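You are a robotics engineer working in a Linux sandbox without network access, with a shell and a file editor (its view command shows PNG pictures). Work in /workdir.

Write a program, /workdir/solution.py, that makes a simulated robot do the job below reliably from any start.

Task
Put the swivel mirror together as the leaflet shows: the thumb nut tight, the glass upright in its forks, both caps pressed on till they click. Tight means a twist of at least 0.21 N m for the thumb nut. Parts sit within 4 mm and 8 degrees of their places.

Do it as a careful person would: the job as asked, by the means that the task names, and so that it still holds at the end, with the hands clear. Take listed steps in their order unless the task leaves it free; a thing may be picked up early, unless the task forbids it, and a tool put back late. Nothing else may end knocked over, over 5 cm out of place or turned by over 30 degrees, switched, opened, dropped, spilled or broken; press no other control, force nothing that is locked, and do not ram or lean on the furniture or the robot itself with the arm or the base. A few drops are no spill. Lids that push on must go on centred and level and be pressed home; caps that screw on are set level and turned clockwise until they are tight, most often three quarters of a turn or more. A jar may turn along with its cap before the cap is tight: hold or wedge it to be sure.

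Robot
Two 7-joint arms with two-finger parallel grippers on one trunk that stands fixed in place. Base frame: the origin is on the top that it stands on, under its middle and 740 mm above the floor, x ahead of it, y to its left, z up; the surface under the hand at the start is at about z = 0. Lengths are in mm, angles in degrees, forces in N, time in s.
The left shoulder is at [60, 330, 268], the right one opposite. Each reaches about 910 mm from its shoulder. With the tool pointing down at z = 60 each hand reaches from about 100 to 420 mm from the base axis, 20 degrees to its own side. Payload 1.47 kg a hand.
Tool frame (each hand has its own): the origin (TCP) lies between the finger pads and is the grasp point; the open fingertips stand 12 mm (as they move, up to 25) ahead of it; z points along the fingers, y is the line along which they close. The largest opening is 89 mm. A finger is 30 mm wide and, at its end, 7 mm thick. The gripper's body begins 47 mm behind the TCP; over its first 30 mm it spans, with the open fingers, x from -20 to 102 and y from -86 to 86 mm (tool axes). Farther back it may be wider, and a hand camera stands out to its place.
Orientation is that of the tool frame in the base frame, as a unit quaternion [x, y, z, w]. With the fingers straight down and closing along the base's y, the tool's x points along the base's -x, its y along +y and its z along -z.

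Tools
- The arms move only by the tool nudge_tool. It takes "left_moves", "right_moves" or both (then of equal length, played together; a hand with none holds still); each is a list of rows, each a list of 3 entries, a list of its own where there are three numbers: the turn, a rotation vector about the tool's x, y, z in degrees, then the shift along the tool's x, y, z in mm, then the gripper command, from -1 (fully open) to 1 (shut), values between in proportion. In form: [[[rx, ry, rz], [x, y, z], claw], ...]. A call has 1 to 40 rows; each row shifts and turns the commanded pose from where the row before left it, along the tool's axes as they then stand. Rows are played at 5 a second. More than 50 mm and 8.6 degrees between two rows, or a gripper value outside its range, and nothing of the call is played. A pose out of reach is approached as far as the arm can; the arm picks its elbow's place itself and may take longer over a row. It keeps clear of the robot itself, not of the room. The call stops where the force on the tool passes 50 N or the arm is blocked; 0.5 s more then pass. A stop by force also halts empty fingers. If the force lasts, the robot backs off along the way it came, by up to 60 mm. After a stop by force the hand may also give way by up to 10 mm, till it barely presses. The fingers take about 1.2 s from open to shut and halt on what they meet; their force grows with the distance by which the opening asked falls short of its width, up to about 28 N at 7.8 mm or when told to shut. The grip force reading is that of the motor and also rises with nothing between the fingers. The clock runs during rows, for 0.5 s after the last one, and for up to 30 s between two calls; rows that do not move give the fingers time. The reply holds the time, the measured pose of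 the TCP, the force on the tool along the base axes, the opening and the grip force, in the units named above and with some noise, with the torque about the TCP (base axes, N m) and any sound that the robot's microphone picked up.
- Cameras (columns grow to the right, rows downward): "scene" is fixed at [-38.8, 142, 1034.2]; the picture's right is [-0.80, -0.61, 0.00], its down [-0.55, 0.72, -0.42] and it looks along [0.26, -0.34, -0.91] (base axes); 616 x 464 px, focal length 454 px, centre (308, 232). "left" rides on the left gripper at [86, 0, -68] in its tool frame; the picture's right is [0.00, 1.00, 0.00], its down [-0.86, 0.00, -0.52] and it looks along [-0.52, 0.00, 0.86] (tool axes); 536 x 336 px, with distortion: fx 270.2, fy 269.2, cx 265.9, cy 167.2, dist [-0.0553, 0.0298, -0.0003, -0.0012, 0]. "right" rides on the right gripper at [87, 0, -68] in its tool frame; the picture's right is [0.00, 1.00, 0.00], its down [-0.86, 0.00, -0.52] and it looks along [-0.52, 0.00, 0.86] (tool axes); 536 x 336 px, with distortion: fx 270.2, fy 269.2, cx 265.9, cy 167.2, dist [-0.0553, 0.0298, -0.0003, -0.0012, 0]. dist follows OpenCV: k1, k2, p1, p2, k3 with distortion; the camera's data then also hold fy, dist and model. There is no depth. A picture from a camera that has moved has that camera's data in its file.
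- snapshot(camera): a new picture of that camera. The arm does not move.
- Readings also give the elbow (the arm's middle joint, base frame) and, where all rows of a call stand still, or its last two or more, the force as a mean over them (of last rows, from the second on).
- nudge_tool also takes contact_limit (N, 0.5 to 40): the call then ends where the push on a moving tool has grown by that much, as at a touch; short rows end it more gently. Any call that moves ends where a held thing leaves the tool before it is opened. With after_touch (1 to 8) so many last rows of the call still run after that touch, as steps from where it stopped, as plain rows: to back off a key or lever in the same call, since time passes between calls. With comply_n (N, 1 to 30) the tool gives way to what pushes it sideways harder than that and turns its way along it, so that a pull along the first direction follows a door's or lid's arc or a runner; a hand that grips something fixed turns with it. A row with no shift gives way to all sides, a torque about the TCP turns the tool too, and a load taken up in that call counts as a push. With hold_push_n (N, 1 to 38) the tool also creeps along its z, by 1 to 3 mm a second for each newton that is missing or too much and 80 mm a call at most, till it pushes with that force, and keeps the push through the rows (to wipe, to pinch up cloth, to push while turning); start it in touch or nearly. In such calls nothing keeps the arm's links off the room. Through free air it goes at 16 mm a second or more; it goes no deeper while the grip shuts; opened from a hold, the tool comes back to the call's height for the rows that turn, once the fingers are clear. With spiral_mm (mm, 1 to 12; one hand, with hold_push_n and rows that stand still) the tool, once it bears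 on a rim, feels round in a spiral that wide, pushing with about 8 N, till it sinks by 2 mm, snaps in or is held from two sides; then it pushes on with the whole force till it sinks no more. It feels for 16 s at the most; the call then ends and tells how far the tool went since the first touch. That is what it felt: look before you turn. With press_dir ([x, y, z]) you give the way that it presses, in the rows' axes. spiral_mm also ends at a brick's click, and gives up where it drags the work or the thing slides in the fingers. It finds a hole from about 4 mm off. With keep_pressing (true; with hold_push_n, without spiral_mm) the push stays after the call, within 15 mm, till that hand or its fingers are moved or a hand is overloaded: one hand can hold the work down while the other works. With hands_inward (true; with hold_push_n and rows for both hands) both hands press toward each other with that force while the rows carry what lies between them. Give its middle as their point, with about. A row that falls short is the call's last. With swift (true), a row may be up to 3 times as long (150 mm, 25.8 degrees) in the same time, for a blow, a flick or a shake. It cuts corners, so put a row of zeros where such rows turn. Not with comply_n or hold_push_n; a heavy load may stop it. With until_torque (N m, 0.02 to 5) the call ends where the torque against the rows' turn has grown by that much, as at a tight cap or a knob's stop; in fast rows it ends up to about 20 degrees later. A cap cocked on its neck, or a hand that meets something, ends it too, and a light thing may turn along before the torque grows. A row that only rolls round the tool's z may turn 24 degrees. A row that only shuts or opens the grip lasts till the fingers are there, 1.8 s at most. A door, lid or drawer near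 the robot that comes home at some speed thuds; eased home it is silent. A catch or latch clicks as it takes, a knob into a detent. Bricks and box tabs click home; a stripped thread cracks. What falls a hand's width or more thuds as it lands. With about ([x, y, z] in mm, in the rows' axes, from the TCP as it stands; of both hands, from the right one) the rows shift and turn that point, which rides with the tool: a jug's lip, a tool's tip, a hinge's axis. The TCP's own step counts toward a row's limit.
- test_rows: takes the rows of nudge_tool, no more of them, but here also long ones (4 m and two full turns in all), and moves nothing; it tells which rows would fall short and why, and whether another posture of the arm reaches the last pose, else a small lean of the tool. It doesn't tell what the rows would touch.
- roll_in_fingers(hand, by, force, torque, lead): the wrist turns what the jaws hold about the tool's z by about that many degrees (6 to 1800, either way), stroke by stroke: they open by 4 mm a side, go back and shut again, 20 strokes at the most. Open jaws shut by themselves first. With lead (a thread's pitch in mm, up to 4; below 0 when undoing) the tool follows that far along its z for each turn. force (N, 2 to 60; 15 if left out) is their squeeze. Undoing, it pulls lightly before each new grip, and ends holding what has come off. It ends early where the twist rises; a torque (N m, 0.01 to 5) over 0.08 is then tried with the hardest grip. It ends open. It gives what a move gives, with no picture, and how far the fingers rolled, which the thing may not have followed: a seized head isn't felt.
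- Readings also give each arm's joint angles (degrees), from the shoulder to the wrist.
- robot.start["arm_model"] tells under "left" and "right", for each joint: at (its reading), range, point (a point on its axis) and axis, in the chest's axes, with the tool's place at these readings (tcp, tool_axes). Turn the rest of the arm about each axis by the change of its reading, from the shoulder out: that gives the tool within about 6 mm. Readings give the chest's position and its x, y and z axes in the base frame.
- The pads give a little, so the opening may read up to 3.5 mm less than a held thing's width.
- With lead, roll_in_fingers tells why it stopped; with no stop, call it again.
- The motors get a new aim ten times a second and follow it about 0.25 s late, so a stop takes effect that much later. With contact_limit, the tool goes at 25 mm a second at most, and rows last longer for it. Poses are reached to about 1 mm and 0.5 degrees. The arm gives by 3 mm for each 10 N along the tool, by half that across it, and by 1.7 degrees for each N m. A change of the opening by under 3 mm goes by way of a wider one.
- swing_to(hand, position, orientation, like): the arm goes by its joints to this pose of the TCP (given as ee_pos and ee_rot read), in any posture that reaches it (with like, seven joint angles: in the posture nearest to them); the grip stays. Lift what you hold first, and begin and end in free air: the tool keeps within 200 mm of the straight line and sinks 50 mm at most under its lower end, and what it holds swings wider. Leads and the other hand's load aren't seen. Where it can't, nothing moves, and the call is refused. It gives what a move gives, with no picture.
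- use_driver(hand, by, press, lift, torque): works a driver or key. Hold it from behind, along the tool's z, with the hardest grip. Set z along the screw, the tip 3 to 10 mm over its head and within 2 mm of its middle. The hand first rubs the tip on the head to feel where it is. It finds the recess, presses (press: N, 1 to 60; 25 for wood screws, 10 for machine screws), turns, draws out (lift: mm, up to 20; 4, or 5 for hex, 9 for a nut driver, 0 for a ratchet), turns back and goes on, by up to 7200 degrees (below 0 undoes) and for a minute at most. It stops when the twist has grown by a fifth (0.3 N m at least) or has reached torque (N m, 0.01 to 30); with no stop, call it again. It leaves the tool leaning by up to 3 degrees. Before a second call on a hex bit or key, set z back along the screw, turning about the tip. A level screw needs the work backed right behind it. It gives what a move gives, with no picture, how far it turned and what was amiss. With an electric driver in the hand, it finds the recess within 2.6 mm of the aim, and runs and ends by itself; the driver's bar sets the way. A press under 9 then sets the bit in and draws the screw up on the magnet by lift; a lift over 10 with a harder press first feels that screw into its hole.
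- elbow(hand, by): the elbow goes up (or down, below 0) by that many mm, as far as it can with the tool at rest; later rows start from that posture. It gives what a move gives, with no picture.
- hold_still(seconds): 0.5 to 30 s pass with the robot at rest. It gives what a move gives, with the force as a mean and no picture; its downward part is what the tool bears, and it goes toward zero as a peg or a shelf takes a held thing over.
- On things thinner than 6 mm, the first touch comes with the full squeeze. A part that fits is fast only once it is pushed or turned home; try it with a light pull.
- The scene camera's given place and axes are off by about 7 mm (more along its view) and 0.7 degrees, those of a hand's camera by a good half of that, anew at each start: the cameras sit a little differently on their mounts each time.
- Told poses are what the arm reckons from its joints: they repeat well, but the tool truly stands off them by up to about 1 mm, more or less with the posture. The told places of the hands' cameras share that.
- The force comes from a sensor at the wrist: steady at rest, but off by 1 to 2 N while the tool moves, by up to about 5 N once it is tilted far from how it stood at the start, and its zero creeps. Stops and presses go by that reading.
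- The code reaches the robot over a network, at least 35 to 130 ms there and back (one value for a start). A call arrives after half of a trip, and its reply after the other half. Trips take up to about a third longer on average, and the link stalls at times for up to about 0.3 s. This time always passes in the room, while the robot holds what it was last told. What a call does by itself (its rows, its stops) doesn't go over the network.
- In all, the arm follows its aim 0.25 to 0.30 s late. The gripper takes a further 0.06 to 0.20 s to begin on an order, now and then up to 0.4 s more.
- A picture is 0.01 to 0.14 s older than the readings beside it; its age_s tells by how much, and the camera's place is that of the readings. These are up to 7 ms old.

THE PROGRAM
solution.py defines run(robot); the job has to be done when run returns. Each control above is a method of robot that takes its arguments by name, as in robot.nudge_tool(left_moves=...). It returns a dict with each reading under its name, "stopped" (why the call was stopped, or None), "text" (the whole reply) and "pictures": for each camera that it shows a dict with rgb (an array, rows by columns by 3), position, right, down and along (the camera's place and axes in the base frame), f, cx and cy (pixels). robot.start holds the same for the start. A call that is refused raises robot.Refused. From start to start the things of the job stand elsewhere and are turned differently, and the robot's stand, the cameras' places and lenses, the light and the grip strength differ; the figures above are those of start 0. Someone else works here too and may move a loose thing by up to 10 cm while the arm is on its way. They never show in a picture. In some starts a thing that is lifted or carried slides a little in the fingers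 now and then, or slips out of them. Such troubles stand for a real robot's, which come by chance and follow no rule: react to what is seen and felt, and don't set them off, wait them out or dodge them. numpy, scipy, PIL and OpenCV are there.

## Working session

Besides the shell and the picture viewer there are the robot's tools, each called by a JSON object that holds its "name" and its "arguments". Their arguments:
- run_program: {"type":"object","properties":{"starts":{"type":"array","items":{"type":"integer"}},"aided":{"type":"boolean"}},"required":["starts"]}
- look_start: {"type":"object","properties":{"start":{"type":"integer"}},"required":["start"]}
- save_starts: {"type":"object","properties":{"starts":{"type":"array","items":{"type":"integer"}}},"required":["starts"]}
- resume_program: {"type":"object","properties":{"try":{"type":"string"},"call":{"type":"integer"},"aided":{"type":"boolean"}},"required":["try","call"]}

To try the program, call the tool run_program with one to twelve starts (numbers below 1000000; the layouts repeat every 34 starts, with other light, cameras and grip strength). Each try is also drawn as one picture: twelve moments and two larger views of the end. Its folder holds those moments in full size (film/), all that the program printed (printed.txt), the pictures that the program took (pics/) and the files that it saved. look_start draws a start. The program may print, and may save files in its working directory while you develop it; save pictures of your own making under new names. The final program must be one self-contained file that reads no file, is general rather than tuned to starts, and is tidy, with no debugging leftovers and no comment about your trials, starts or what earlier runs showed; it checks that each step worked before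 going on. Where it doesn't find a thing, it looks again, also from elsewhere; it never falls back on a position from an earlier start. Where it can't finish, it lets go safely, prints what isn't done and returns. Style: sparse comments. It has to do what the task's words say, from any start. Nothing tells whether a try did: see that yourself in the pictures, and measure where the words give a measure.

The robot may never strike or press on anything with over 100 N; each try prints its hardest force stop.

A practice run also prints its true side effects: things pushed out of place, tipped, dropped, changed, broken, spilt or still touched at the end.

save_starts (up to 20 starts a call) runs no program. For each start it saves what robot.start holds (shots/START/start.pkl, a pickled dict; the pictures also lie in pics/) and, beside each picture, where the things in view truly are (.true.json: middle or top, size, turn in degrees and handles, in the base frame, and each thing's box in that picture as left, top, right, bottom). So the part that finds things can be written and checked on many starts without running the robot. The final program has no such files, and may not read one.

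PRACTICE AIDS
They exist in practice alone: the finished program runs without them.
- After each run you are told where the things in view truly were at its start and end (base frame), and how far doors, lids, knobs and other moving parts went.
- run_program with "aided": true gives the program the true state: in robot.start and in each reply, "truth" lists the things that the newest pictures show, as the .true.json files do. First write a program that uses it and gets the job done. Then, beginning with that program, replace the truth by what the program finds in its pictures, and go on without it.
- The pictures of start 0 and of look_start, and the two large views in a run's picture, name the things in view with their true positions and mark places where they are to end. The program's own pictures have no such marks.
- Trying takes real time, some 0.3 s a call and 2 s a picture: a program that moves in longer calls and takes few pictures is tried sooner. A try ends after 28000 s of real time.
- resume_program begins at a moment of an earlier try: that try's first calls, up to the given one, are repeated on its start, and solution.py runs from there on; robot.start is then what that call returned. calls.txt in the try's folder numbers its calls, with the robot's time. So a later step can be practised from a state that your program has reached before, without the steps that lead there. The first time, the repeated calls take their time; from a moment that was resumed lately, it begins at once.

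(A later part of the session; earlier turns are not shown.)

{"name": "run_program", "arguments": {"starts": [282,283,284,285,286,287,288,289,290,291,292,293]}}

```text
start 282: the program ran to its end; ended at 703 s after 433 calls; force stops 0; side effects: none; picture: runs/037_start282/film.png
truly, at the start (base frame, mm): mirror foot middle [517.0, 41.0, 62.0], turned -2.0 degrees; trinket dish middle [306.0, -57.0, 9.0], turned -179.0 degrees; stem sleeve middle [322.0, 110.0, 30.0], turned 95.0 degrees; cross bar middle [145.0, 90.0, 8.0], turned -12.0 degrees; fork post middle [599.0, -190.0, 61.0], turned -24.0 degrees; fork post middle [658.0, -216.0, 61.0], turned -24.0 degrees; round mirror middle [769.0, 34.0, 64.0], turned 3.0 degrees; thumb nut middle [193.0, -58.0, 8.0], turned 149.0 degrees; post cap middle [497.0, -78.0, 11.0], turned -133.0 degrees; post cap middle [616.0, 14.0, 11.0], turned -54.0 degrees; leaflet middle [506.0, 326.0, 133.0], turned -11.0 degrees; post holder middle [628.0, -203.0, 9.0], turned -24.0 degrees
truly, at the end (base frame, mm): mirror foot middle [514.0, 39.0, 62.0], turned -1.0 degrees; trinket dish middle [514.0, 39.0, 27.0], turned -128.0 degrees; stem sleeve middle [514.0, 39.0, 66.0], turned 105.0 degrees; cross bar middle [514.0, 40.0, 104.0], turned -139.0 degrees; fork post middle [570.0, 88.0, 154.0], turned 41.0 degrees; fork post middle [458.0, -9.0, 154.0], turned 41.0 degrees; round mirror middle [514.0, 39.0, 194.0], turned 41.0 degrees; thumb nut middle [514.0, 39.0, 119.0], turned -84.0 degrees; post cap middle [570.0, 88.0, 214.0], turned 106.0 degrees; post cap middle [458.0, -9.0, 214.0], turned -7.0 degrees; leaflet middle [506.0, 326.0, 133.0], turned -11.0 degrees; mirror holder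 middle [770.0, 34.0, 15.0], turned 2.0 degrees; post holder middle [628.0, -203.0, 9.0], turned -24.0 degrees
The mirror is put together.

start 283: the program ran to its end; ended at 1031 s after 360 calls; force stops 0; side effects: none; picture: runs/037_start283/film.png
truly, at the start (base frame, mm): mirror foot middle [337.0, -2.0, 62.0], turned -135.0 degrees; trinket dish middle [232.0, -270.0, 9.0], turned 166.0 degrees; stem sleeve middle [339.0, -192.0, 30.0], turned -19.0 degrees; cross bar middle [173.0, 185.0, 8.0], turned 148.0 degrees; fork post middle [421.0, -393.0, 61.0], turned -36.0 degrees; fork post middle [473.0, -430.0, 61.0], turned -36.0 degrees; round mirror middle [537.0, -251.0, 64.0], turned -74.0 degrees; thumb nut middle [72.0, 87.0, 8.0], turned -177.0 degrees; post cap middle [629.0, -194.0, 11.0], turned -116.0 degrees; post cap middle [534.0, -487.0, 11.0], turned -118.0 degrees; leaflet middle [605.0, 60.0, 133.0], turned -46.0 degrees; mirror holder middle [537.0, -252.0, 15.0], turned -74.0 degrees
truly, at the end (base frame, mm): mirror foot middle [335.0, -3.0, 62.0], turned -134.0 degrees; trinket dish middle [335.0, -2.0, 27.0], turned -163.0 degrees; stem sleeve middle [335.0, -3.0, 66.0], turned 5.0 degrees; cross bar middle [335.0, -2.0, 104.0], turned 60.0 degrees; fork post middle [421.0, -393.0, 61.0], turned -36.0 degrees; fork post middle [473.0, -430.0, 61.0], turned -36.0 degrees; round mirror middle [537.0, -251.0, 64.0], turned -74.0 degrees; thumb nut middle [52.0, 32.0, 14.0], turned 5.0 degrees; post cap middle [629.0, -194.0, 11.0], turned -116.0 degrees; post cap middle [534.0, -487.0, 11.0], turned -118.0 degrees; post holder middle [447.0, -412.0, 9.0], turned -36.0 degrees; mirror holder middle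 [537.0, -252.0, 15.0], turned -74.0 degrees
the thumb nut slipped out of the right hand
the thumb nut can't be brought to its place
the thumb nut can't be brought to its place
the thumb nut can't be brought to its place
the thumb nut can't be brought to its place
the thumb nut can't be brought to its place
the thumb nut can't be brought to its place
the thumb nut can't be brought to its place
the thumb nut can't be brought to its place
the thumb nut can't be brought to its place
the thumb nut can't be brought to its place
the thumb nut can't be brought to its place
Not done: fit the thumb nut; tighten the thumb nut; fit the post; fit the post; fit the glass; set the glass upright; fit the cap; press the cap till it clicks; fit the cap; press the cap till it clicks; see that the glass is still upright

start 284: the program ran to its end; ended at 692 s after 404 calls; force stops 0; side effects: none; picture: runs/037_start284/film.png
truly, at the start (base frame, mm): mirror foot middle [305.0, -276.0, 62.0], turned -143.0 degrees; trinket dish middle [93.0, 153.0, 9.0], turned 38.0 degrees; stem sleeve middle [381.0, -99.0, 30.0], turned 48.0 degrees; cross bar middle [267.0, 43.0, 8.0], turned -141.0 degrees; fork post middle [443.0, -369.0, 61.0], turned -35.0 degrees; fork post middle [495.0, -405.0, 61.0], turned -35.0 degrees; round mirror middle [605.0, -331.0, 64.0], turned -60.0 degrees; thumb nut middle [144.0, -223.0, 8.0], turned 114.0 degrees; post cap middle [450.0, -192.0, 11.0], turned 68.0 degrees; post cap middle [664.0, -496.0, 11.0], turned -76.0 degrees; leaflet middle [651.0, 33.0, 133.0], turned -43.0 degrees; post holder middle [469.0, -387.0, 9.0], turned -35.0 degrees; mirror holder middle [605.0, -331.0, 15.0], turned -60.0 degrees
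truly, at the end (base frame, mm): mirror foot middle [302.0, -283.0, 62.0], turned -175.0 degrees; trinket dish middle [302.0, -283.0, 27.0], turned 126.0 degrees; stem sleeve middle [301.0, -284.0, 66.0], turned 3.0 degrees; cross bar middle [302.0, -284.0, 104.0], turned 128.0 degrees; fork post middle [256.0, -225.0, 154.0], turned -52.0 degrees; fork post middle [347.0, -342.0, 154.0], turned -52.0 degrees; round mirror middle [302.0, -284.0, 194.0], turned -52.0 degrees; thumb nut middle [302.0, -283.0, 119.0], turned 44.0 degrees; post cap middle [256.0, -225.0, 214.0], turned -112.0 degrees; post cap middle [347.0, -342.0, 214.0], turned -118.0 degrees; post holder middle [468.0, -386.0, 9.0], turned -35.0 degrees; mirror holder middle [605.0, -332.0, 15.0], turned -60.0 degrees
The mirror is put together.

start 285: the program ran to its end; ended at 686 s after 423 calls; force stops 0; side effects: none; picture: runs/037_start285/film.png
truly, at the start (base frame, mm): mirror foot middle [543.0, 61.0, 62.0], turned 128.0 degrees; trinket dish middle [493.0, -203.0, 9.0], turned 32.0 degrees; stem sleeve middle [471.0, -90.0, 30.0], turned -117.0 degrees; cross bar middle [278.0, 100.0, 8.0], turned 16.0 degrees; fork post middle [615.0, -210.0, 61.0], turned 5.0 degrees; fork post middle [678.0, -204.0, 61.0], turned 5.0 degrees; round mirror middle [813.0, 66.0, 64.0], turned 2.0 degrees; thumb nut middle [303.0, 28.0, 8.0], turned -108.0 degrees; post cap middle [527.0, -86.0, 11.0], turned 54.0 degrees; post cap middle [826.0, 201.0, 11.0], turned -54.0 degrees; post holder middle [647.0, -207.0, 9.0], turned 5.0 degrees; leaflet middle [537.0, 301.0, 133.0], turned -9.0 degrees
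truly, at the end (base frame, mm): mirror foot middle [544.0, 58.0, 62.0], turned 99.0 degrees; trinket dish middle [544.0, 57.0, 27.0], turned 30.0 degrees; stem sleeve middle [545.0, 57.0, 66.0], turned -123.0 degrees; cross bar middle [545.0, 58.0, 104.0], turned -49.0 degrees; fork post middle [496.0, 113.0, 154.0], turned -49.0 degrees; fork post middle [594.0, 2.0, 154.0], turned -49.0 degrees; round mirror middle [545.0, 58.0, 194.0], turned -49.0 degrees; thumb nut middle [544.0, 58.0, 119.0], turned 27.0 degrees; post cap middle [594.0, 2.0, 214.0], turned -16.0 degrees; post cap middle [496.0, 113.0, 214.0], turned 60.0 degrees; leaflet middle [537.0, 301.0, 133.0], turned -9.0 degrees; mirror holder middle [813.0, 65.0, 15.0], turned 2.0 degrees; post holder middle [647.0, -207.0, 9.0], turned 5.0 degrees
The mirror is put together.

start 286: the program ran to its end; ended at 881 s after 493 calls; force stops 0; side effects: none; picture: runs/037_start286/film.png
truly, at the start (base frame, mm): mirror foot middle [216.0, -79.0, 62.0], turned 75.0 degrees; trinket dish middle [291.0, 454.0, 9.0], turned 60.0 degrees; stem sleeve middle [203.0, 240.0, 30.0], turned 2.0 degrees; cross bar middle [238.0, 101.0, 8.0], turned 87.0 degrees; fork post middle [241.0, -206.0, 61.0], turned -68.0 degrees; fork post middle [265.0, -265.0, 61.0], turned -68.0 degrees; round mirror middle [354.0, -300.0, 64.0], turned -91.0 degrees; thumb nut middle [410.0, 90.0, 8.0], turned 74.0 degrees; post cap middle [299.0, -393.0, 11.0], turned 136.0 degrees; post cap middle [123.0, -208.0, 11.0], turned -20.0 degrees; leaflet middle [579.0, -122.0, 133.0], turned -87.0 degrees; clipboard middle [580.0, -530.0, 9.0], turned -96.0 degrees; mirror holder middle [354.0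, -301.0, 15.0], turned -91.0 degrees; post holder middle [253.0, -235.0, 9.0], turned -68.0 degrees
truly, at the end (base frame, mm): mirror foot middle [215.0, -79.0, 62.0], turned 74.0 degrees; trinket dish middle [215.0, -79.0, 27.0], turned -98.0 degrees; stem sleeve middle [215.0, -79.0, 66.0], turned 81.0 degrees; cross bar middle [215.0, -79.0, 104.0], turned 99.0 degrees; fork post middle [226.0, -153.0, 154.0], turned -82.0 degrees; fork post middle [204.0, -6.0, 154.0], turned -81.0 degrees; round mirror middle [215.0, -78.0, 194.0], turned -82.0 degrees; thumb nut middle [215.0, -79.0, 119.0], turned -172.0 degrees; post cap middle [204.0, -6.0, 214.0], turned -147.0 degrees; post cap middle [226.0, -153.0, 214.0], turned -94.0 degrees; post holder middle [253.0, -235.0, 9.0], turned -69.0 degrees; mirror holder middle [354.0, -301.0, 15.0], turned -91.0 degrees
the sleeve slipped out of the left hand
the sleeve slipped out of the right hand
the cross bar is not where it was
the cap slipped out of the left hand
The mirror is put together.

start 287: the program ran to its end; ended at 826 s after 455 calls; force stops 0; side effects: none; picture: runs/037_start287/film.png
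truly, at the start (base frame, mm): mirror foot middle [163.0, -129.0, 62.0], turned 11.0 degrees; trinket dish middle [199.0, 127.0, 9.0], turned 82.0 degrees; stem sleeve middle [217.0, 271.0, 30.0], turned -63.0 degrees; cross bar middle [359.0, 114.0, 8.0], turned -73.0 degrees; fork post middle [232.0, -263.0, 61.0], turned -107.0 degrees; fork post middle [213.0, -324.0, 61.0], turned -107.0 degrees; round mirror middle [420.0, -348.0, 64.0], turned -74.0 degrees; thumb nut middle [280.0, 19.0, 8.0], turned 32.0 degrees; post cap middle [251.0, -494.0, 11.0], turned 82.0 degrees; post cap middle [394.0, -230.0, 11.0], turned 142.0 degrees; mirror holder middle [420.0, -348.0, 15.0], turned -74.0 degrees; leaflet middle [629.0, -147.0, 133.0], turned -103.0 degrees; clipboard middle [630.0, -580.0, 9.0], turned -96.0 degrees; post holder middle [222.0, -293.0, 9.0], turned -107.0 degrees
truly, at the end (base frame, mm): mirror foot middle [158.0, -128.0, 62.0], turned 12.0 degrees; trinket dish middle [158.0, -128.0, 27.0], turned 37.0 degrees; stem sleeve middle [159.0, -129.0, 66.0], turned -97.0 degrees; cross bar middle [159.0, -128.0, 104.0], turned -39.0 degrees; fork post middle [216.0, -175.0, 154.0], turned 140.0 degrees; fork post middle [101.0, -81.0, 154.0], turned -39.0 degrees; round mirror middle [158.0, -128.0, 194.0], turned 141.0 degrees; thumb nut middle [158.0, -128.0, 119.0], turned 151.0 degrees; post cap middle [216.0, -175.0, 214.0], turned 84.0 degrees; post cap middle [101.0, -81.0, 214.0], turned -22.0 degrees; post holder middle [220.0, -294.0, 9.0], turned -111.0 degrees
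the post doesn't go in
the post doesn't go in
the post doesn't go in
The mirror is put together.

start 288: the program ran to its end; ended at 679 s after 409 calls; force stops 0; side effects: none; picture: runs/037_start288/film.png
truly, at the start (base frame, mm): mirror foot middle [416.0, -118.0, 62.0], turned -160.0 degrees; trinket dish middle [245.0, 140.0, 9.0], turned 34.0 degrees; stem sleeve middle [440.0, 53.0, 30.0], turned -31.0 degrees; cross bar middle [367.0, 415.0, 8.0], turned -115.0 degrees; fork post middle [164.0, -158.0, 61.0], turned -91.0 degrees; fork post middle [163.0, -222.0, 61.0], turned -91.0 degrees; round mirror middle [367.0, -334.0, 64.0], turned -80.0 degrees; thumb nut middle [459.0, 211.0, 8.0], turned 76.0 degrees; post cap middle [478.0, -278.0, 11.0], turned -133.0 degrees; leaflet middle [636.0, 7.0, 133.0], turned -84.0 degrees; mirror holder middle [367.0, -335.0, 15.0], turned -80.0 degrees; clipboard middle [630.0, -580.0, 9.0], turned -96.0 degrees; post holder middle [163.0, -190.0, 9.0], turned -91.0 degrees
truly, at the end (base frame, mm): mirror foot middle [417.0, -119.0, 62.0], turned -162.0 degrees; trinket dish middle [417.0, -119.0, 27.0], turned -7.0 degrees; stem sleeve middle [417.0, -118.0, 66.0], turned -50.0 degrees; cross bar middle [417.0, -119.0, 104.0], turned 58.0 degrees; fork post middle [456.0, -56.0, 154.0], turned -122.0 degrees; fork post middle [378.0, -182.0, 154.0], turned -122.0 degrees; round mirror middle [417.0, -119.0, 194.0], turned 58.0 degrees; thumb nut middle [417.0, -119.0, 119.0], turned -164.0 degrees; post cap middle [456.0, -56.0, 214.0], turned -87.0 degrees; post cap middle [378.0, -182.0, 214.0], turned -13.0 degrees; leaflet middle [636.0, 7.0, 133.0], turned -84.0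 degrees; mirror holder middle [367.0, -335.0, 15.0], turned -81.0 degrees; post holder middle [163.0, -189.0, 9.0], turned -91.0 degrees
The mirror is put together.

start 289: the program ran to its end; ended at 1014 s after 487 calls; force stops 0; side effects: none; picture: runs/037_start289/film.png
truly, at the start (base frame, mm): mirror foot middle [222.0, -231.0, 62.0], turned 162.0 degrees; trinket dish middle [536.0, 50.0, 9.0], turned -146.0 degrees; stem sleeve middle [421.0, -96.0, 30.0], turned -1.0 degrees; fork post middle [384.0, -223.0, 61.0], turned -76.0 degrees; fork post middle [399.0, -286.0, 61.0], turned -76.0 degrees; round mirror middle [377.0, -448.0, 64.0], turned -83.0 degrees; thumb nut middle [430.0, 219.0, 8.0], turned 36.0 degrees; post cap middle [198.0, -525.0, 11.0], turned -56.0 degrees; post cap middle [457.0, -435.0, 11.0], turned -1.0 degrees; mirror holder middle [377.0, -449.0, 15.0], turned -83.0 degrees; leaflet middle [603.0, -281.0, 133.0], turned -90.0 degrees; post holder middle [391.0, -254.0, 9.0], turned -76.0 degrees; clipboard middle [630.0, -680.0, 9.0], turned -96.0 degrees
truly, at the end (base frame, mm): mirror foot middle [208.0, -237.0, 62.0], turned 47.0 degrees; trinket dish middle [207.0, -237.0, 27.0], turned 41.0 degrees; stem sleeve middle [208.0, -237.0, 66.0], turned 20.0 degrees; cross bar middle [207.0, -237.0, 104.0], turned -155.0 degrees; fork post middle [140.0, -268.0, 154.0], turned 25.0 degrees; fork post middle [274.0, -206.0, 154.0], turned 25.0 degrees; round mirror middle [208.0, -237.0, 194.0], turned 25.0 degrees; thumb nut middle [208.0, -237.0, 119.0], turned 17.0 degrees; post cap middle [198.0, -525.0, 11.0], turned -56.0 degrees; post cap middle [274.0, -206.0, 214.0], turned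 75.0 degrees; mirror holder middle [376.0, -448.0, 15.0], turned -83.0 degrees; post holder middle [391.0, -255.0, 9.0], turned -76.0 degrees; leaflet middle [603.0, -281.0, 133.0], turned -90.0 degrees
the cap can't be brought to its place
the cap can't be brought to its place
the cap can't be brought to its place
the cap can't be brought to its place
the cap can't be brought to its place
the cap can't be brought to its place
the cap can't be brought to its place
the cap can't be brought to its place
the cap can't be brought to its place
the cap can't be brought to its place
the cap can't be brought to its place
the cap can't be brought to its place
Not done: fit the cap; press the cap till it clicks; see that the glass is still upright

start 290: the program ran to its end; ended at 656 s after 382 calls; force stops 0; side effects: none; picture: runs/037_start290/film.png
truly, at the start (base frame, mm): mirror foot middle [414.0, -185.0, 62.0], turned -34.0 degrees; trinket dish middle [201.0, -167.0, 9.0], turned -63.0 degrees; stem sleeve middle [167.0, 35.0, 30.0], turned -14.0 degrees; cross bar middle [450.0, 99.0, 8.0], turned 60.0 degrees; fork post middle [234.0, -424.0, 61.0], turned -119.0 degrees; fork post middle [203.0, -480.0, 61.0], turned -119.0 degrees; round mirror middle [354.0, -457.0, 64.0], turned -115.0 degrees; thumb nut middle [263.0, 81.0, 8.0], turned 153.0 degrees; post cap middle [436.0, -514.0, 11.0], turned 146.0 degrees; post cap middle [411.0, -644.0, 11.0], turned 95.0 degrees; post holder middle [218.0, -452.0, 9.0], turned -119.0 degrees; leaflet middle [631.0, -291.0, 133.0], turned -91.0 degrees; mirror holder middle [353.0, -457.0, 15.0], turned -115.0 degrees
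truly, at the end (base frame, mm): mirror foot middle [418.0, -186.0, 62.0], turned -35.0 degrees; trinket dish middle [418.0, -187.0, 27.0], turned -38.0 degrees; stem sleeve middle [418.0, -187.0, 66.0], turned -71.0 degrees; cross bar middle [418.0, -187.0, 104.0], turned 19.0 degrees; fork post middle [488.0, -162.0, 154.0], turned -160.0 degrees; fork post middle [349.0, -211.0, 154.0], turned -161.0 degrees; round mirror middle [419.0, -187.0, 194.0], turned -161.0 degrees; thumb nut middle [418.0, -186.0, 119.0], turned -44.0 degrees; post cap middle [349.0, -211.0, 214.0], turned 5.0 degrees; post cap middle [488.0, -162.0, 214.0], turned 164.0 degrees; leaflet middle [631.0, -291.0, 133.0], turned -91.0 degrees; mirror holder middle [353.0, -457.0, 15.0], turned -115.0 degrees
the thumb nut slipped out of the right hand
The mirror is put together.

start 291: the program ran to its end; ended at 826 s after 491 calls; force stops 0; side effects: none; picture: runs/037_start291/film.png
truly, at the start (base frame, mm): mirror foot middle [280.0, 171.0, 62.0], turned 155.0 degrees; trinket dish middle [382.0, 422.0, 9.0], turned 159.0 degrees; stem sleeve middle [273.0, 416.0, 30.0], turned -167.0 degrees; cross bar middle [223.0, 574.0, 8.0], turned -142.0 degrees; fork post middle [222.0, 32.0, 61.0], turned -92.0 degrees; fork post middle [219.0, -32.0, 61.0], turned -92.0 degrees; round mirror middle [531.0, -26.0, 64.0], turned -63.0 degrees; thumb nut middle [146.0, 264.0, 8.0], turned 60.0 degrees; post cap middle [350.0, 11.0, 11.0], turned 140.0 degrees; post cap middle [417.0, -29.0, 11.0], turned -25.0 degrees; mirror holder middle [531.0, -26.0, 15.0], turned -63.0 degrees; leaflet middle [609.0, 315.0, 133.0], turned -82.0 degrees; post holder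 middle [220.0, 0.0, 9.0], turned -92.0 degrees; clipboard middle [630.0, -280.0, 9.0], turned -96.0 degrees
truly, at the end (base frame, mm): mirror foot middle [282.0, 170.0, 62.0], turned 158.0 degrees; trinket dish middle [282.0, 170.0, 27.0], turned 113.0 degrees; stem sleeve middle [282.0, 170.0, 66.0], turned 136.0 degrees; cross bar middle [282.0, 170.0, 104.0], turned 102.0 degrees; fork post middle [266.0, 242.0, 154.0], turned -77.0 degrees; fork post middle [297.0, 98.0, 154.0], turned -78.0 degrees; round mirror middle [282.0, 170.0, 194.0], turned -78.0 degrees; thumb nut middle [282.0, 170.0, 119.0], turned -80.0 degrees; post cap middle [297.0, 98.0, 214.0], turned 6.0 degrees; post cap middle [266.0, 243.0, 214.0], turned 44.0 degrees; post holder middle [220.0, 1.0, 9.0], turned -92.0 degrees; leaflet middle [609.0, 315.0, 133.0], turned -82.0 degrees
The mirror is put together.

start 292: the program ran to its end; ended at 729 s after 407 calls; force stops 0; side effects: none; picture: runs/037_start292/film.png
truly, at the start (base frame, mm): mirror foot middle [354.0, 184.0, 62.0], turned 105.0 degrees; stem sleeve middle [507.0, 215.0, 30.0], turned -86.0 degrees; cross bar middle [425.0, 550.0, 8.0], turned 49.0 degrees; fork post middle [139.0, 125.0, 61.0], turned -60.0 degrees; fork post middle [171.0, 70.0, 61.0], turned -60.0 degrees; round mirror middle [453.0, -33.0, 64.0], turned -87.0 degrees; post cap middle [465.0, 135.0, 11.0], turned -160.0 degrees; post cap middle [252.0, -39.0, 11.0], turned -5.0 degrees; mirror holder middle [453.0, -34.0, 15.0], turned -87.0 degrees; leaflet middle [652.0, 231.0, 133.0], turned -92.0 degrees; clipboard middle [630.0, -280.0, 9.0], turned -96.0 degrees
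truly, at the end (base frame, mm): mirror foot middle [354.0, 184.0, 62.0], turned 105.0 degrees; trinket dish middle [354.0, 184.0, 27.0], turned 55.0 degrees; stem sleeve middle [354.0, 184.0, 66.0], turned -58.0 degrees; cross bar middle [354.0, 184.0, 104.0], turned 40.0 degrees; fork post middle [297.0, 137.0, 154.0], turned -141.0 degrees; fork post middle [411.0, 231.0, 154.0], turned 39.0 degrees; round mirror middle [355.0, 184.0, 194.0], turned 40.0 degrees; thumb nut middle [354.0, 184.0, 119.0], turned -173.0 degrees; post cap middle [297.0, 137.0, 214.0], turned -1.0 degrees; post cap middle [411.0, 231.0, 214.0], turned -16.0 degrees; leaflet middle [652.0, 231.0, 133.0], turned -92.0 degrees; post holder middle [155.0, 97.0, 9.0], turned -60.0 degrees; mirror holder middle [453.0, -33.0, 15.0], turned -87.0 degrees
the dish is not where it was
the left arm took another posture
The mirror is put together.

start 293: the program ran to its end; ended at 738 s after 412 calls; force stops 0; side effects: none; picture: runs/037_start293/film.png
truly, at the start (base frame, mm): mirror foot middle [216.0, 188.0, 62.0], turned 34.0 degrees; trinket dish middle [321.0, 351.0, 9.0], turned -92.0 degrees; stem sleeve middle [227.0, 380.0, 30.0], turned 6.0 degrees; cross bar middle [402.0, 592.0, 8.0], turned -76.0 degrees; fork post middle [264.0, 56.0, 61.0], turned -94.0 degrees; fork post middle [259.0, -8.0, 61.0], turned -94.0 degrees; round mirror middle [388.0, 77.0, 64.0], turned -106.0 degrees; thumb nut middle [480.0, 491.0, 8.0], turned 178.0 degrees; post cap middle [427.0, -71.0, 11.0], turned -95.0 degrees; post cap middle [335.0, -261.0, 11.0], turned -150.0 degrees; mirror holder middle [388.0, 76.0, 15.0], turned -106.0 degrees; leaflet middle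 [646.0, 148.0, 133.0], turned -70.0 degrees; post holder middle [262.0, 24.0, 9.0], turned -94.0 degrees
truly, at the end (base frame, mm): mirror foot middle [214.0, 184.0, 62.0], turned 28.0 degrees; trinket dish middle [215.0, 184.0, 27.0], turned -133.0 degrees; stem sleeve middle [213.0, 183.0, 66.0], turned -60.0 degrees; cross bar middle [214.0, 184.0, 104.0], turned 55.0 degrees; fork post middle [257.0, 244.0, 154.0], turned -125.0 degrees; fork post middle [172.0, 123.0, 154.0], turned -125.0 degrees; round mirror middle [214.0, 184.0, 194.0], turned -125.0 degrees; thumb nut middle [214.0, 184.0, 119.0], turned -106.0 degrees; post cap middle [257.0, 244.0, 214.0], turned 5.0 degrees; post cap middle [172.0, 123.0, 214.0], turned 75.0 degrees; post holder middle [262.0, 25.0, 9.0], turned -94.0 degrees; mirror holder middle [388.0, 77.0, 15.0], turned -105.0 degrees
The mirror is put together.
```

```bash
cd /workdir; ls; ls runs 2>/dev/null | tail -15; cmp solution.py dev/final_037.py && echo same; wc -l src/*
```

```text
__pycache__
dev
pics
runs
shots
solution.py
src
start0
view
036_start279
036_start280
036_start281
037_start282
037_start283
037_start284
037_start285
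037_start286
037_start287
037_start288
037_start289
037_start290
037_start291
037_start292
037_start293
same
   156 src/a_geom.py
   132 src/b_arm.py
   370 src/c_move.py
   131 src/d_parts.py
   205 src/e_view.py
   277 src/f_table.py
   266 src/g_plan.py
   283 src/h_eyes.py
   369 src/i_job.py
  2189 total
```

```bash
cd /workdir; ls runs/037_start289 runs/037_start289/film; cat runs/037_start289/printed.txt; ls runs/037_start289/pics | wc -l; cat src/i_job.py
```

```text
runs/037_start289:
calls.txt
film
film.png
pics
printed.txt
solution.py

runs/037_start289/film:
00_0s.png
01_55s.png
02_79s.png
03_124s.png
04_157s.png
05_248s.png
06_306s.png
07_429s.png
08_530s.png
09_751s.png
10_894s.png
11_1014s.png
the cap can't be brought to its place
the cap can't be brought to its place
the cap can't be brought to its place
the cap can't be brought to its place
the cap can't be brought to its place
the cap can't be brought to its place
the cap can't be brought to its place
the cap can't be brought to its place
the cap can't be brought to its place
the cap can't be brought to its place
the cap can't be brought to its place
the cap can't be brought to its place
Not done: fit the cap; press the cap till it clicks; see that the glass is still upright
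184
# ---------------------------------------------------------------- the job

NUT_SEAT = 112.0
SNUG, TIGHT = 0.12, 0.21        # N m: the nut has met the bar; it is tight
SUNK = 10.0                     # a part this near its seat has passed the mouth
UPRIGHT = 4.0


class Job:
    def __init__(self, robot):
        self.rig = Rig(robot)
        self.table = Table(self.rig.body)
        self.eyes, self.planner = Eyes(self.rig, self.table), Planner(self.rig, self.table)
        self.origin = self.goal = None      # where the held part comes from and is to go
        self.misses = 0                     # how often it has failed to go in
        self.steps = [("find the parts", self.eyes.survey)]
        for part in self.table.parts:
            self.steps.append((f"fit the {part.name}", partial(self.fit, part)))
            if part.kind is NUT:
                self.steps.append(("tighten the thumb nut", self.tighten))
            if part.kind is GLASS:
                self.steps.append(("set the glass upright", self.straighten))
            if part.kind is CAP:
                self.steps.append(("press the cap till it clicks", partial(self.press_home, part)))
        self.steps.append(("see that the glass is still upright", self.straighten))

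    def run(self):
        while self.steps and self.persist(self.steps[0][1]):
            note('DONE', self.steps[0][0])  #D
            self.steps.pop(0)
        self.persist(self.withdraw)
        if self.steps:
            print("Not done: " + "; ".join(name for name, _ in self.steps))
        else:
            print("The mirror is put together.")

    def persist(self, step):
        for arm in self.rig.arms:
            arm.shunned.clear()
        patience = 12
        while patience > 0:
            try:
                for arm in self.rig.arms:
                    arm.back_out()
                step()
                return True
            except Trouble as trouble:
                print(trouble)
                patience -= trouble.weight
        return False

    def locate(self, *needed):
        for thing in self.table.things:
            if thing.lost and (thing in needed or thing.pose is not None):
                self.eyes.seek(thing)
            if thing.lost and thing in needed:
                raise Missing(f"the {thing.name} is nowhere to be seen")
            if thing.lost:
                thing.pose = None

    def fit(self, last):
        """Brings the parts up to the last one to their places."""
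        due = self.table.parts[:self.table.parts.index(last) + 1]
        if last.lost and not last.kind.stands:
            self.look_in_seats(last)
        for _ in range(10):
            self.locate(self.table.foot, *(part.root for part in due))
            arm = next((arm for arm in self.rig.arms if arm.load), None)
            if arm is None:
                part = next((part for part in due if not self.has_arrived(part)), None)
                if part is None:
                    return
                arm = self.take(*self.planner.next_move(part))
            # A part that doesn't go in is put down and gripped anew.
            self.deliver(arm, [self.goal] if self.misses < 3 else [])
        raise Trouble(f"the {last.name} hasn't got to its place")

    def take(self, part, plan):
        if plan.pick is None:
            part.root.lost = True
            raise Trouble(f"the {part.name} can't be brought to its place")
        note('PLAN', part.name, plan.pick.arm.name, plan.cost, 'tilt', math.degrees(math.asin((part.pose @ plan.pick.grip)[2, 0])), 'seat', plan.seat.pose[:3, 3], 'lean', lean(part.pose[:3, 2]), lean(plan.seat.pose[:3, 2]))  #D
        self.goal, self.misses, self.rig.clicked = plan.seat, 0, False
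        self.pick(part, plan.pick)
        return plan.pick.arm

    def look_in_seats(self, part):
        """A part that can't stand by itself may have dropped into its old place or its new one."""
        near = part.pose[:3, 3]
        for seat in (self.origin, self.goal):
            part.on, part.local, part.lost = seat.base, seat.local, False
            views = self.eyes.inspect(part, [])
            if views and self.eyes.shows_seated(part, views + self.eyes.inspect(part, views)):
                return
        part.lose(near)

    def has_arrived(self, part):
        """A part that was lost may turn out to be in its place."""
        for seat in self.planner.seats(part) if part.on is None else ():
            if norm((part.pose - seat.pose)[:3, 3]) < 3.5 and lean(part.pose[:3, 2]) < 8:
                part.on, part.pose = seat.base, frame(seat.pose[:3, 3], turn(Z * heading(part.pose[:3, 0])))
        return part.root is self.table.foot

    def reach_for(self, part, reach):
        """Brings the open fingers round the part, looking at it on the way down."""
        arm = reach.arm
        arm.open_to(reach.opening)
        arm.travel(reach.posture, self.table.solids(), PICK_LIFT)
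        views = [self.eyes.look(arm)]
        self.eyes.measure(part, views)
        arm.way_out = arm.pose[2, 3], reach.opening
        leeway = 4, 4, max(4, 0.3 * (part.kind.height - part.kind.low) * part.pose[2, 2])
        for height in (25, 0):
            goal = raised(part.pose @ reach.grip, height)
            if arm.line(goal, 5, contact_limit=5)["stopped"] or not arm.is_at(goal, leeway):
                arm.shunned.append(reach.posture)
                raise Trouble(f"the fingers didn't get round the {part.name}")
            if height:
                self.eyes.measure(part, views + [self.eyes.look(arm)])

    def grip(self, part, reach):
        arm = reach.arm
        arm.open_to(0)
        if abs(arm.opening - grip_width(part.kind, reach.grip)) > 4.5:
            arm.shunned.append(reach.posture)
            raise Trouble(f"the fingers shut to {arm.opening:.0f} mm, which is not the {part.name}'s width")

    def pick(self, part, reach):
        arm = reach.arm
        self.reach_for(part, reach)
        self.grip(part, reach)
        # The fingers centre and square the part, but only along the line on which they close.
        held = inv(arm.pose) @ part.pose
        pitch = turn_of(held[:3, :3] @ reach.grip[:3, :3]) * Y
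        held[1, 3] = inv(reach.grip)[1, 3]
        arm.load, arm.load_pose = part, frame(held[:3, 3], turn(pitch) @ reach.grip[:3, :3].T)
        self.origin = Seat(part.on, part.local, part.on.kind.height - part.local[2, 3] if part.on else 0, not part.on)
        part.on, part.local, part.level = None, None, 0.0
        self.eyes.note_grip(arm)
        arm.back_out()

    def deliver(self, arm, seats):
        """Puts the held part in one of the seats, or else down somewhere, and lets go."""
        part = arm.load
        spots = self.planner.spots(part, arm.pose[:3, 3]) if part.kind.stands else []
        for seat in *seats, *spots, self.origin:
            reach = self.planner.delivery(arm, seat)
            if np.isfinite(reach.cost):
                break
        else:
            raise NoWay(f"there is no place in reach for the {part.name}")
        arm.travel(reach.posture, self.table.solids(), seat.lift(part.kind))
        facing = reach.grip @ arm.load_pose
        place = self.eyes.measure_seat(arm, seat) @ facing
        note('  goal', place[:3, 3])  #D
        arm.way_out = arm.pose[2, 3], reach.opening
        arm.shunned.append(reach.posture)
        if seat.base is None:
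            arm.ease(raised(place, 14), [0])
            self.lower(arm, place, 0, 3)
        else:
            self.misses += 1
            {CAP: self.press_on, NUT: self.start_nut}.get(part.kind, self.slide_in)(arm, place, seat.depth)
        arm.shunned.pop()
        arm.load, part.on, part.local = None, seat.base, seat.local
        if seat.base and part.kind is NUT:
            part.local = raised(seat.local, -THREAD_PITCH)
        if seat.loose or self.misses and seat.base is None:
            part.lose(place[:3, 3])
            arm.rise(1.5)
            arm.open_to(reach.opening)
            arm.line(arm.aimed @ frame(Z * -15), 3)
        arm.back_out()
        if seat.base and not self.eyes.confirm(arm, part):
            part.lose(place[:3, 3])
            raise Trouble(f"the {part.name} doesn't show in its place")

    def lower(self, arm, place, depth, force=4.0):
        """Lowers the part till it bears on something, slowly at the mouth and the end; tells how far is left."""
        for end, step in ((max(depth - 16, -3), 1.2), (10, 5), (-8, 1.2)):
            way = arm.above(place) - end
            if way > 4 and arm.rise(-way, step, contact_limit=force)["stopped"]:
                break
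        note('  lowered', (arm.pose @ arm.load_pose - place)[:3, 3])  #D
        return arm.above(place)

    def slide_in(self, arm, place, depth):
        if arm.load.kind is POST:
            # After a miss: it may have rolled between the pads.
            place = place @ spin(Z * (0, 3.5, -3.5)[(self.misses - 1) % 3])
        if not arm.ease(raised(place, depth + 8)):
            # The part hangs lower than it looked.
            place = raised(place, arm.above(place) - depth)
            note('  early touch', place[:3, 3])  #D
        stuck_at = np.inf
        while arm.above(place) > SUNK and SUNK < self.lower(arm, place, depth) < stuck_at - 2:
            stuck_at = arm.above(place)
            arm.push(4, 3, spiral_mm=2.5 if self.misses % 2 else 4)
        note('  seated', (arm.pose @ arm.load_pose - place)[:3, 3])  #D
        if arm.above(place) > SUNK:
            raise Trouble(f"the {arm.load.name} doesn't go in")
        if arm.above(place) < -6.5 or arm.load.kind is DISH and not arm.resists(arm.pose[:3, 1]):
            raise Trouble(f"the {arm.load.name} went down beside its place")

    def peck(self, arm, place, depth):
        """Tries spots round the place; yields whenever the part has sunk past the mouth."""
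        for x, y in [(0, 0), *hoop(0.9, 6), *hoop(1.7, 10)]:
            if not arm.ease(raised(place, depth + 3) @ frame((x, y, 0)), (12, 7, 3, 0)):
                raise Trouble(f"the {arm.load.name} touched something above its place")
            if self.lower(arm, place, depth, 3) < depth - 2.2:
                yield
            arm.rise(depth + 6 - arm.above(place), 4)

    def press(self, arm):
        """Presses harder and harder while something bears it; tells whether the cap has clicked."""
        height = arm.pose[2, 3]
        for force in (5, 8, 11, 15):
            if not self.rig.clicked and arm.pose[2, 3] > height - 14:
                arm.push(force, 5)
        return self.rig.clicked

    def press_on(self, arm, place, depth):
        for _ in self.peck(arm, place, depth):
            if self.press(arm):
                return
            self.eyes.follow_slide(arm, self.eyes.look(arm))
            if arm.above(place) < -depth / 2:
                raise Trouble("the cap went down beside its place")
            if arm.above(place) < depth / 2:
                # It sits askew, and lifting it would pull the post out.
                return
        raise Trouble("the cap doesn't go on")

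    def press_home(self, cap):
        """A cap that hasn't clicked in the grip is pressed with the shut fingertips."""
        if self.rig.clicked:
            return
        self.locate(self.table.foot)
        tips = [frame(Z * (CAP.height + 8), aim(yaw, tilt)) @ frame(Z * -tip_reach(0))
                for yaw in CAP.yaws for tilt in CAP.tilts]
        solids = self.table.solids(cap)
        options = [reach for arm in self.rig.arms for reach in reaches(arm, cap.pose, tips, PICK_LIFT, 0, solids)]
        reach = min(options, key=lambda r: r.cost + lean(-r.grip[:3, 2]) / 3)
        if not np.isfinite(reach.cost):
            raise NoWay("the cap is out of reach")
        self.reach_for(cap, reach)
        reach.arm.rise(-12, 1.2, contact_limit=3)
        if not self.press(reach.arm):
            raise Trouble("the cap didn't click")
        reach.arm.back_out()

    def stroke(self, arm, end):
        """Turns the nut clockwise up to that roll, following its thread; tells whether it met resistance."""
        count = max(1, int((end - arm.roll) / 15))
        rows = [(Z * 15, Z * THREAD_PITCH * 15 / 360)] * count
        return bool(arm.play(rows, until_torque=SNUG, comply_n=1.5)["stopped"])

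    def wind_back(self, arm, by):
        count = max(1, math.ceil(by / 23))
        arm.play([(Z * -by / count, Z * 0)] * count)

    def start_nut(self, arm, place, depth):
        """Sets the nut on the rod and turns it till the thread holds it."""
        solids = self.table.solids(*self.table.pile(self.table.foot))
        low, high = arm.roll_range(solids + [solid.at(frame(Z * 45)) for solid in solids])
        self.wind_back(arm, arm.roll - low)
        place = frame(place[:3, 3], turn(Z * heading((arm.pose @ arm.load_pose)[:3, 0])))
        for _ in self.peck(arm, place, depth):
            self.stroke(arm, high)
            if arm.resists(Z):
                return
            break
        raise Trouble("the thumb nut didn't take the thread")

    def tighten(self):
        table, nut = self.table, self.table.nut
        self.locate(table.foot)
        grips = [raised(grip_pose(NUT, yaw, 0), 2.5) for yaw in NUT.yaws]
        options = [reach for arm in self.rig.arms for reach in self.planner.picks(arm, nut, grips)]
        reach = min(options, key=lambda r: r.cost + np.abs(r.posture - r.arm.posture).max() / 60)
        if not np.isfinite(reach.cost):
            raise NoWay("the thumb nut is out of reach")
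        arm, reach.opening = reach.arm, NUT.width + 13
        self.reach_for(nut, reach)
        low, high = arm.roll_range(table.solids(*table.pile(table.foot)))
        self.wind_back(arm, arm.roll - low)
        snug, margin = False, 0.14
        while nut.local[2, 3] > NUT_SEAT - 4:
            idle, start = arm.read("wrist_torque")[2], heading(arm.pose[:3, 0])
            self.grip(nut, reach)
            if snug:
                if self.twist(arm, idle + TIGHT + margin):
                    break
                # A weak grip slips round the nut before the whole margin is reached.
                margin = max(margin - 0.04, 0.06)
            snug = self.stroke(arm, high)
            turned = (start - heading(arm.pose[:3, 0]) + 10) % 360 - 10
            nut.local = raised(nut.local, -THREAD_PITCH * turned / 360)
            note('  stroke', turned, snug, nut.local[2, 3])  #D
            centre = arm.pose[:2, 3]
            arm.open_to(reach.opening)
            # The nut has eight flats.
            flats = (arm.roll - low + 5) // 45
            self.wind_back(arm, 45 * (min(flats, 1) if snug else flats))
            arm.line(frame((*centre, (nut.pose @ reach.grip)[2, 3]), aim(heading(arm.aimed[:3, 0]))))
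        else:
            raise Trouble("the thumb nut doesn't get tight")
        note('  nut ends at', nut.local[2, 3])  #D
        nut.local = frame(Z * NUT_SEAT)
        arm.back_out()
        self.eyes.find_bar([self.eyes.look(arm)])
        if not self.eyes.confirm(arm, nut):
            raise Trouble("the thumb nut doesn't show down on the bar")

    def twist(self, arm, torque):
        """Turns on, bearing down so that the foot stays put; tells whether the wrist felt that torque."""
        arm.push(8, 5)
        wanted = np.clip(torque - arm.read("wrist_torque")[2], 0.15, 0.5)
        reply = arm.play([(Z * 1.5, Z * 0)] * 30, hold_push_n=8, until_torque=float(wanted))
        return bool(reply["stopped"])

    def straighten(self):
        """Looks at the glass and, if it leans, pinches it upright."""
        glass = self.table.glass
        self.locate(self.table.foot)
        upright = self.planner.seats(glass)[0]
        grips = [grip_pose(GLASS, yaw, tilt) for tilt in (0, 15, 30, 42) for yaw in GLASS.yaws]
        reach = cheapest([r for arm in self.rig.arms for r in self.planner.places(arm, glass, upright, grips)])
        if not np.isfinite(reach.cost):
            raise NoWay("the glass is out of reach")
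        arm = reach.arm
        arm.travel(reach.posture, self.table.solids(), PICK_LIFT)
        arm.open_to(70)
        tilt = self.eyes.glass_tilt(arm)
        for beyond in (4, 3, 5, 4, 3):
            if abs(tilt) > UPRIGHT:
                self.pinch(arm, upright.pose, reach.grip, -math.copysign(beyond, tilt))
                tilt = self.eyes.glass_tilt(arm)
        if abs(tilt) > UPRIGHT:
            raise Trouble("the glass doesn't stay upright")

    def pinch(self, arm, upright, grip, beyond):
        arm.way_out = arm.pose[2, 3], 70
        if arm.line(upright @ grip, 5, contact_limit=4)["stopped"]:
            raise Trouble("the fingers met the glass")
        for opening in (*range(62, 20, -8), 0):
            arm.open_to(opening)
        # Its pins roll to one side of their slots; tipping it the other way makes them slip to the middle.
        pins, level = raised(upright, 60), arm.aimed
        for share in (0.5, 1, 0.5, 0):
            arm.line(pins @ spin(X * share * beyond) @ inv(pins) @ level)
        # It comes to rest between barely open fingers.
        arm.open_to(GLASS.width + 3.5)
        self.rig.settle(1)
        arm.back_out()

    def withdraw(self):
        """Puts back what a hand still holds, and lifts the hands clear."""
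        for arm in self.rig.arms:
            if arm.load is not None:
                self.deliver(arm, [self.origin] if self.misses < 6 else self.planner.spots(arm.load, arm.pose[:3, 3]))
            goal, reached = arm.chain.solve(raised(arm.pose, 60), arm.posture)
            if reached[0] and arm.pose[2, 3] < 340:
                with suppress(NoWay):
                    arm.travel(goal[0], self.table.solids())


def run(robot):
    Job(robot).run()
```

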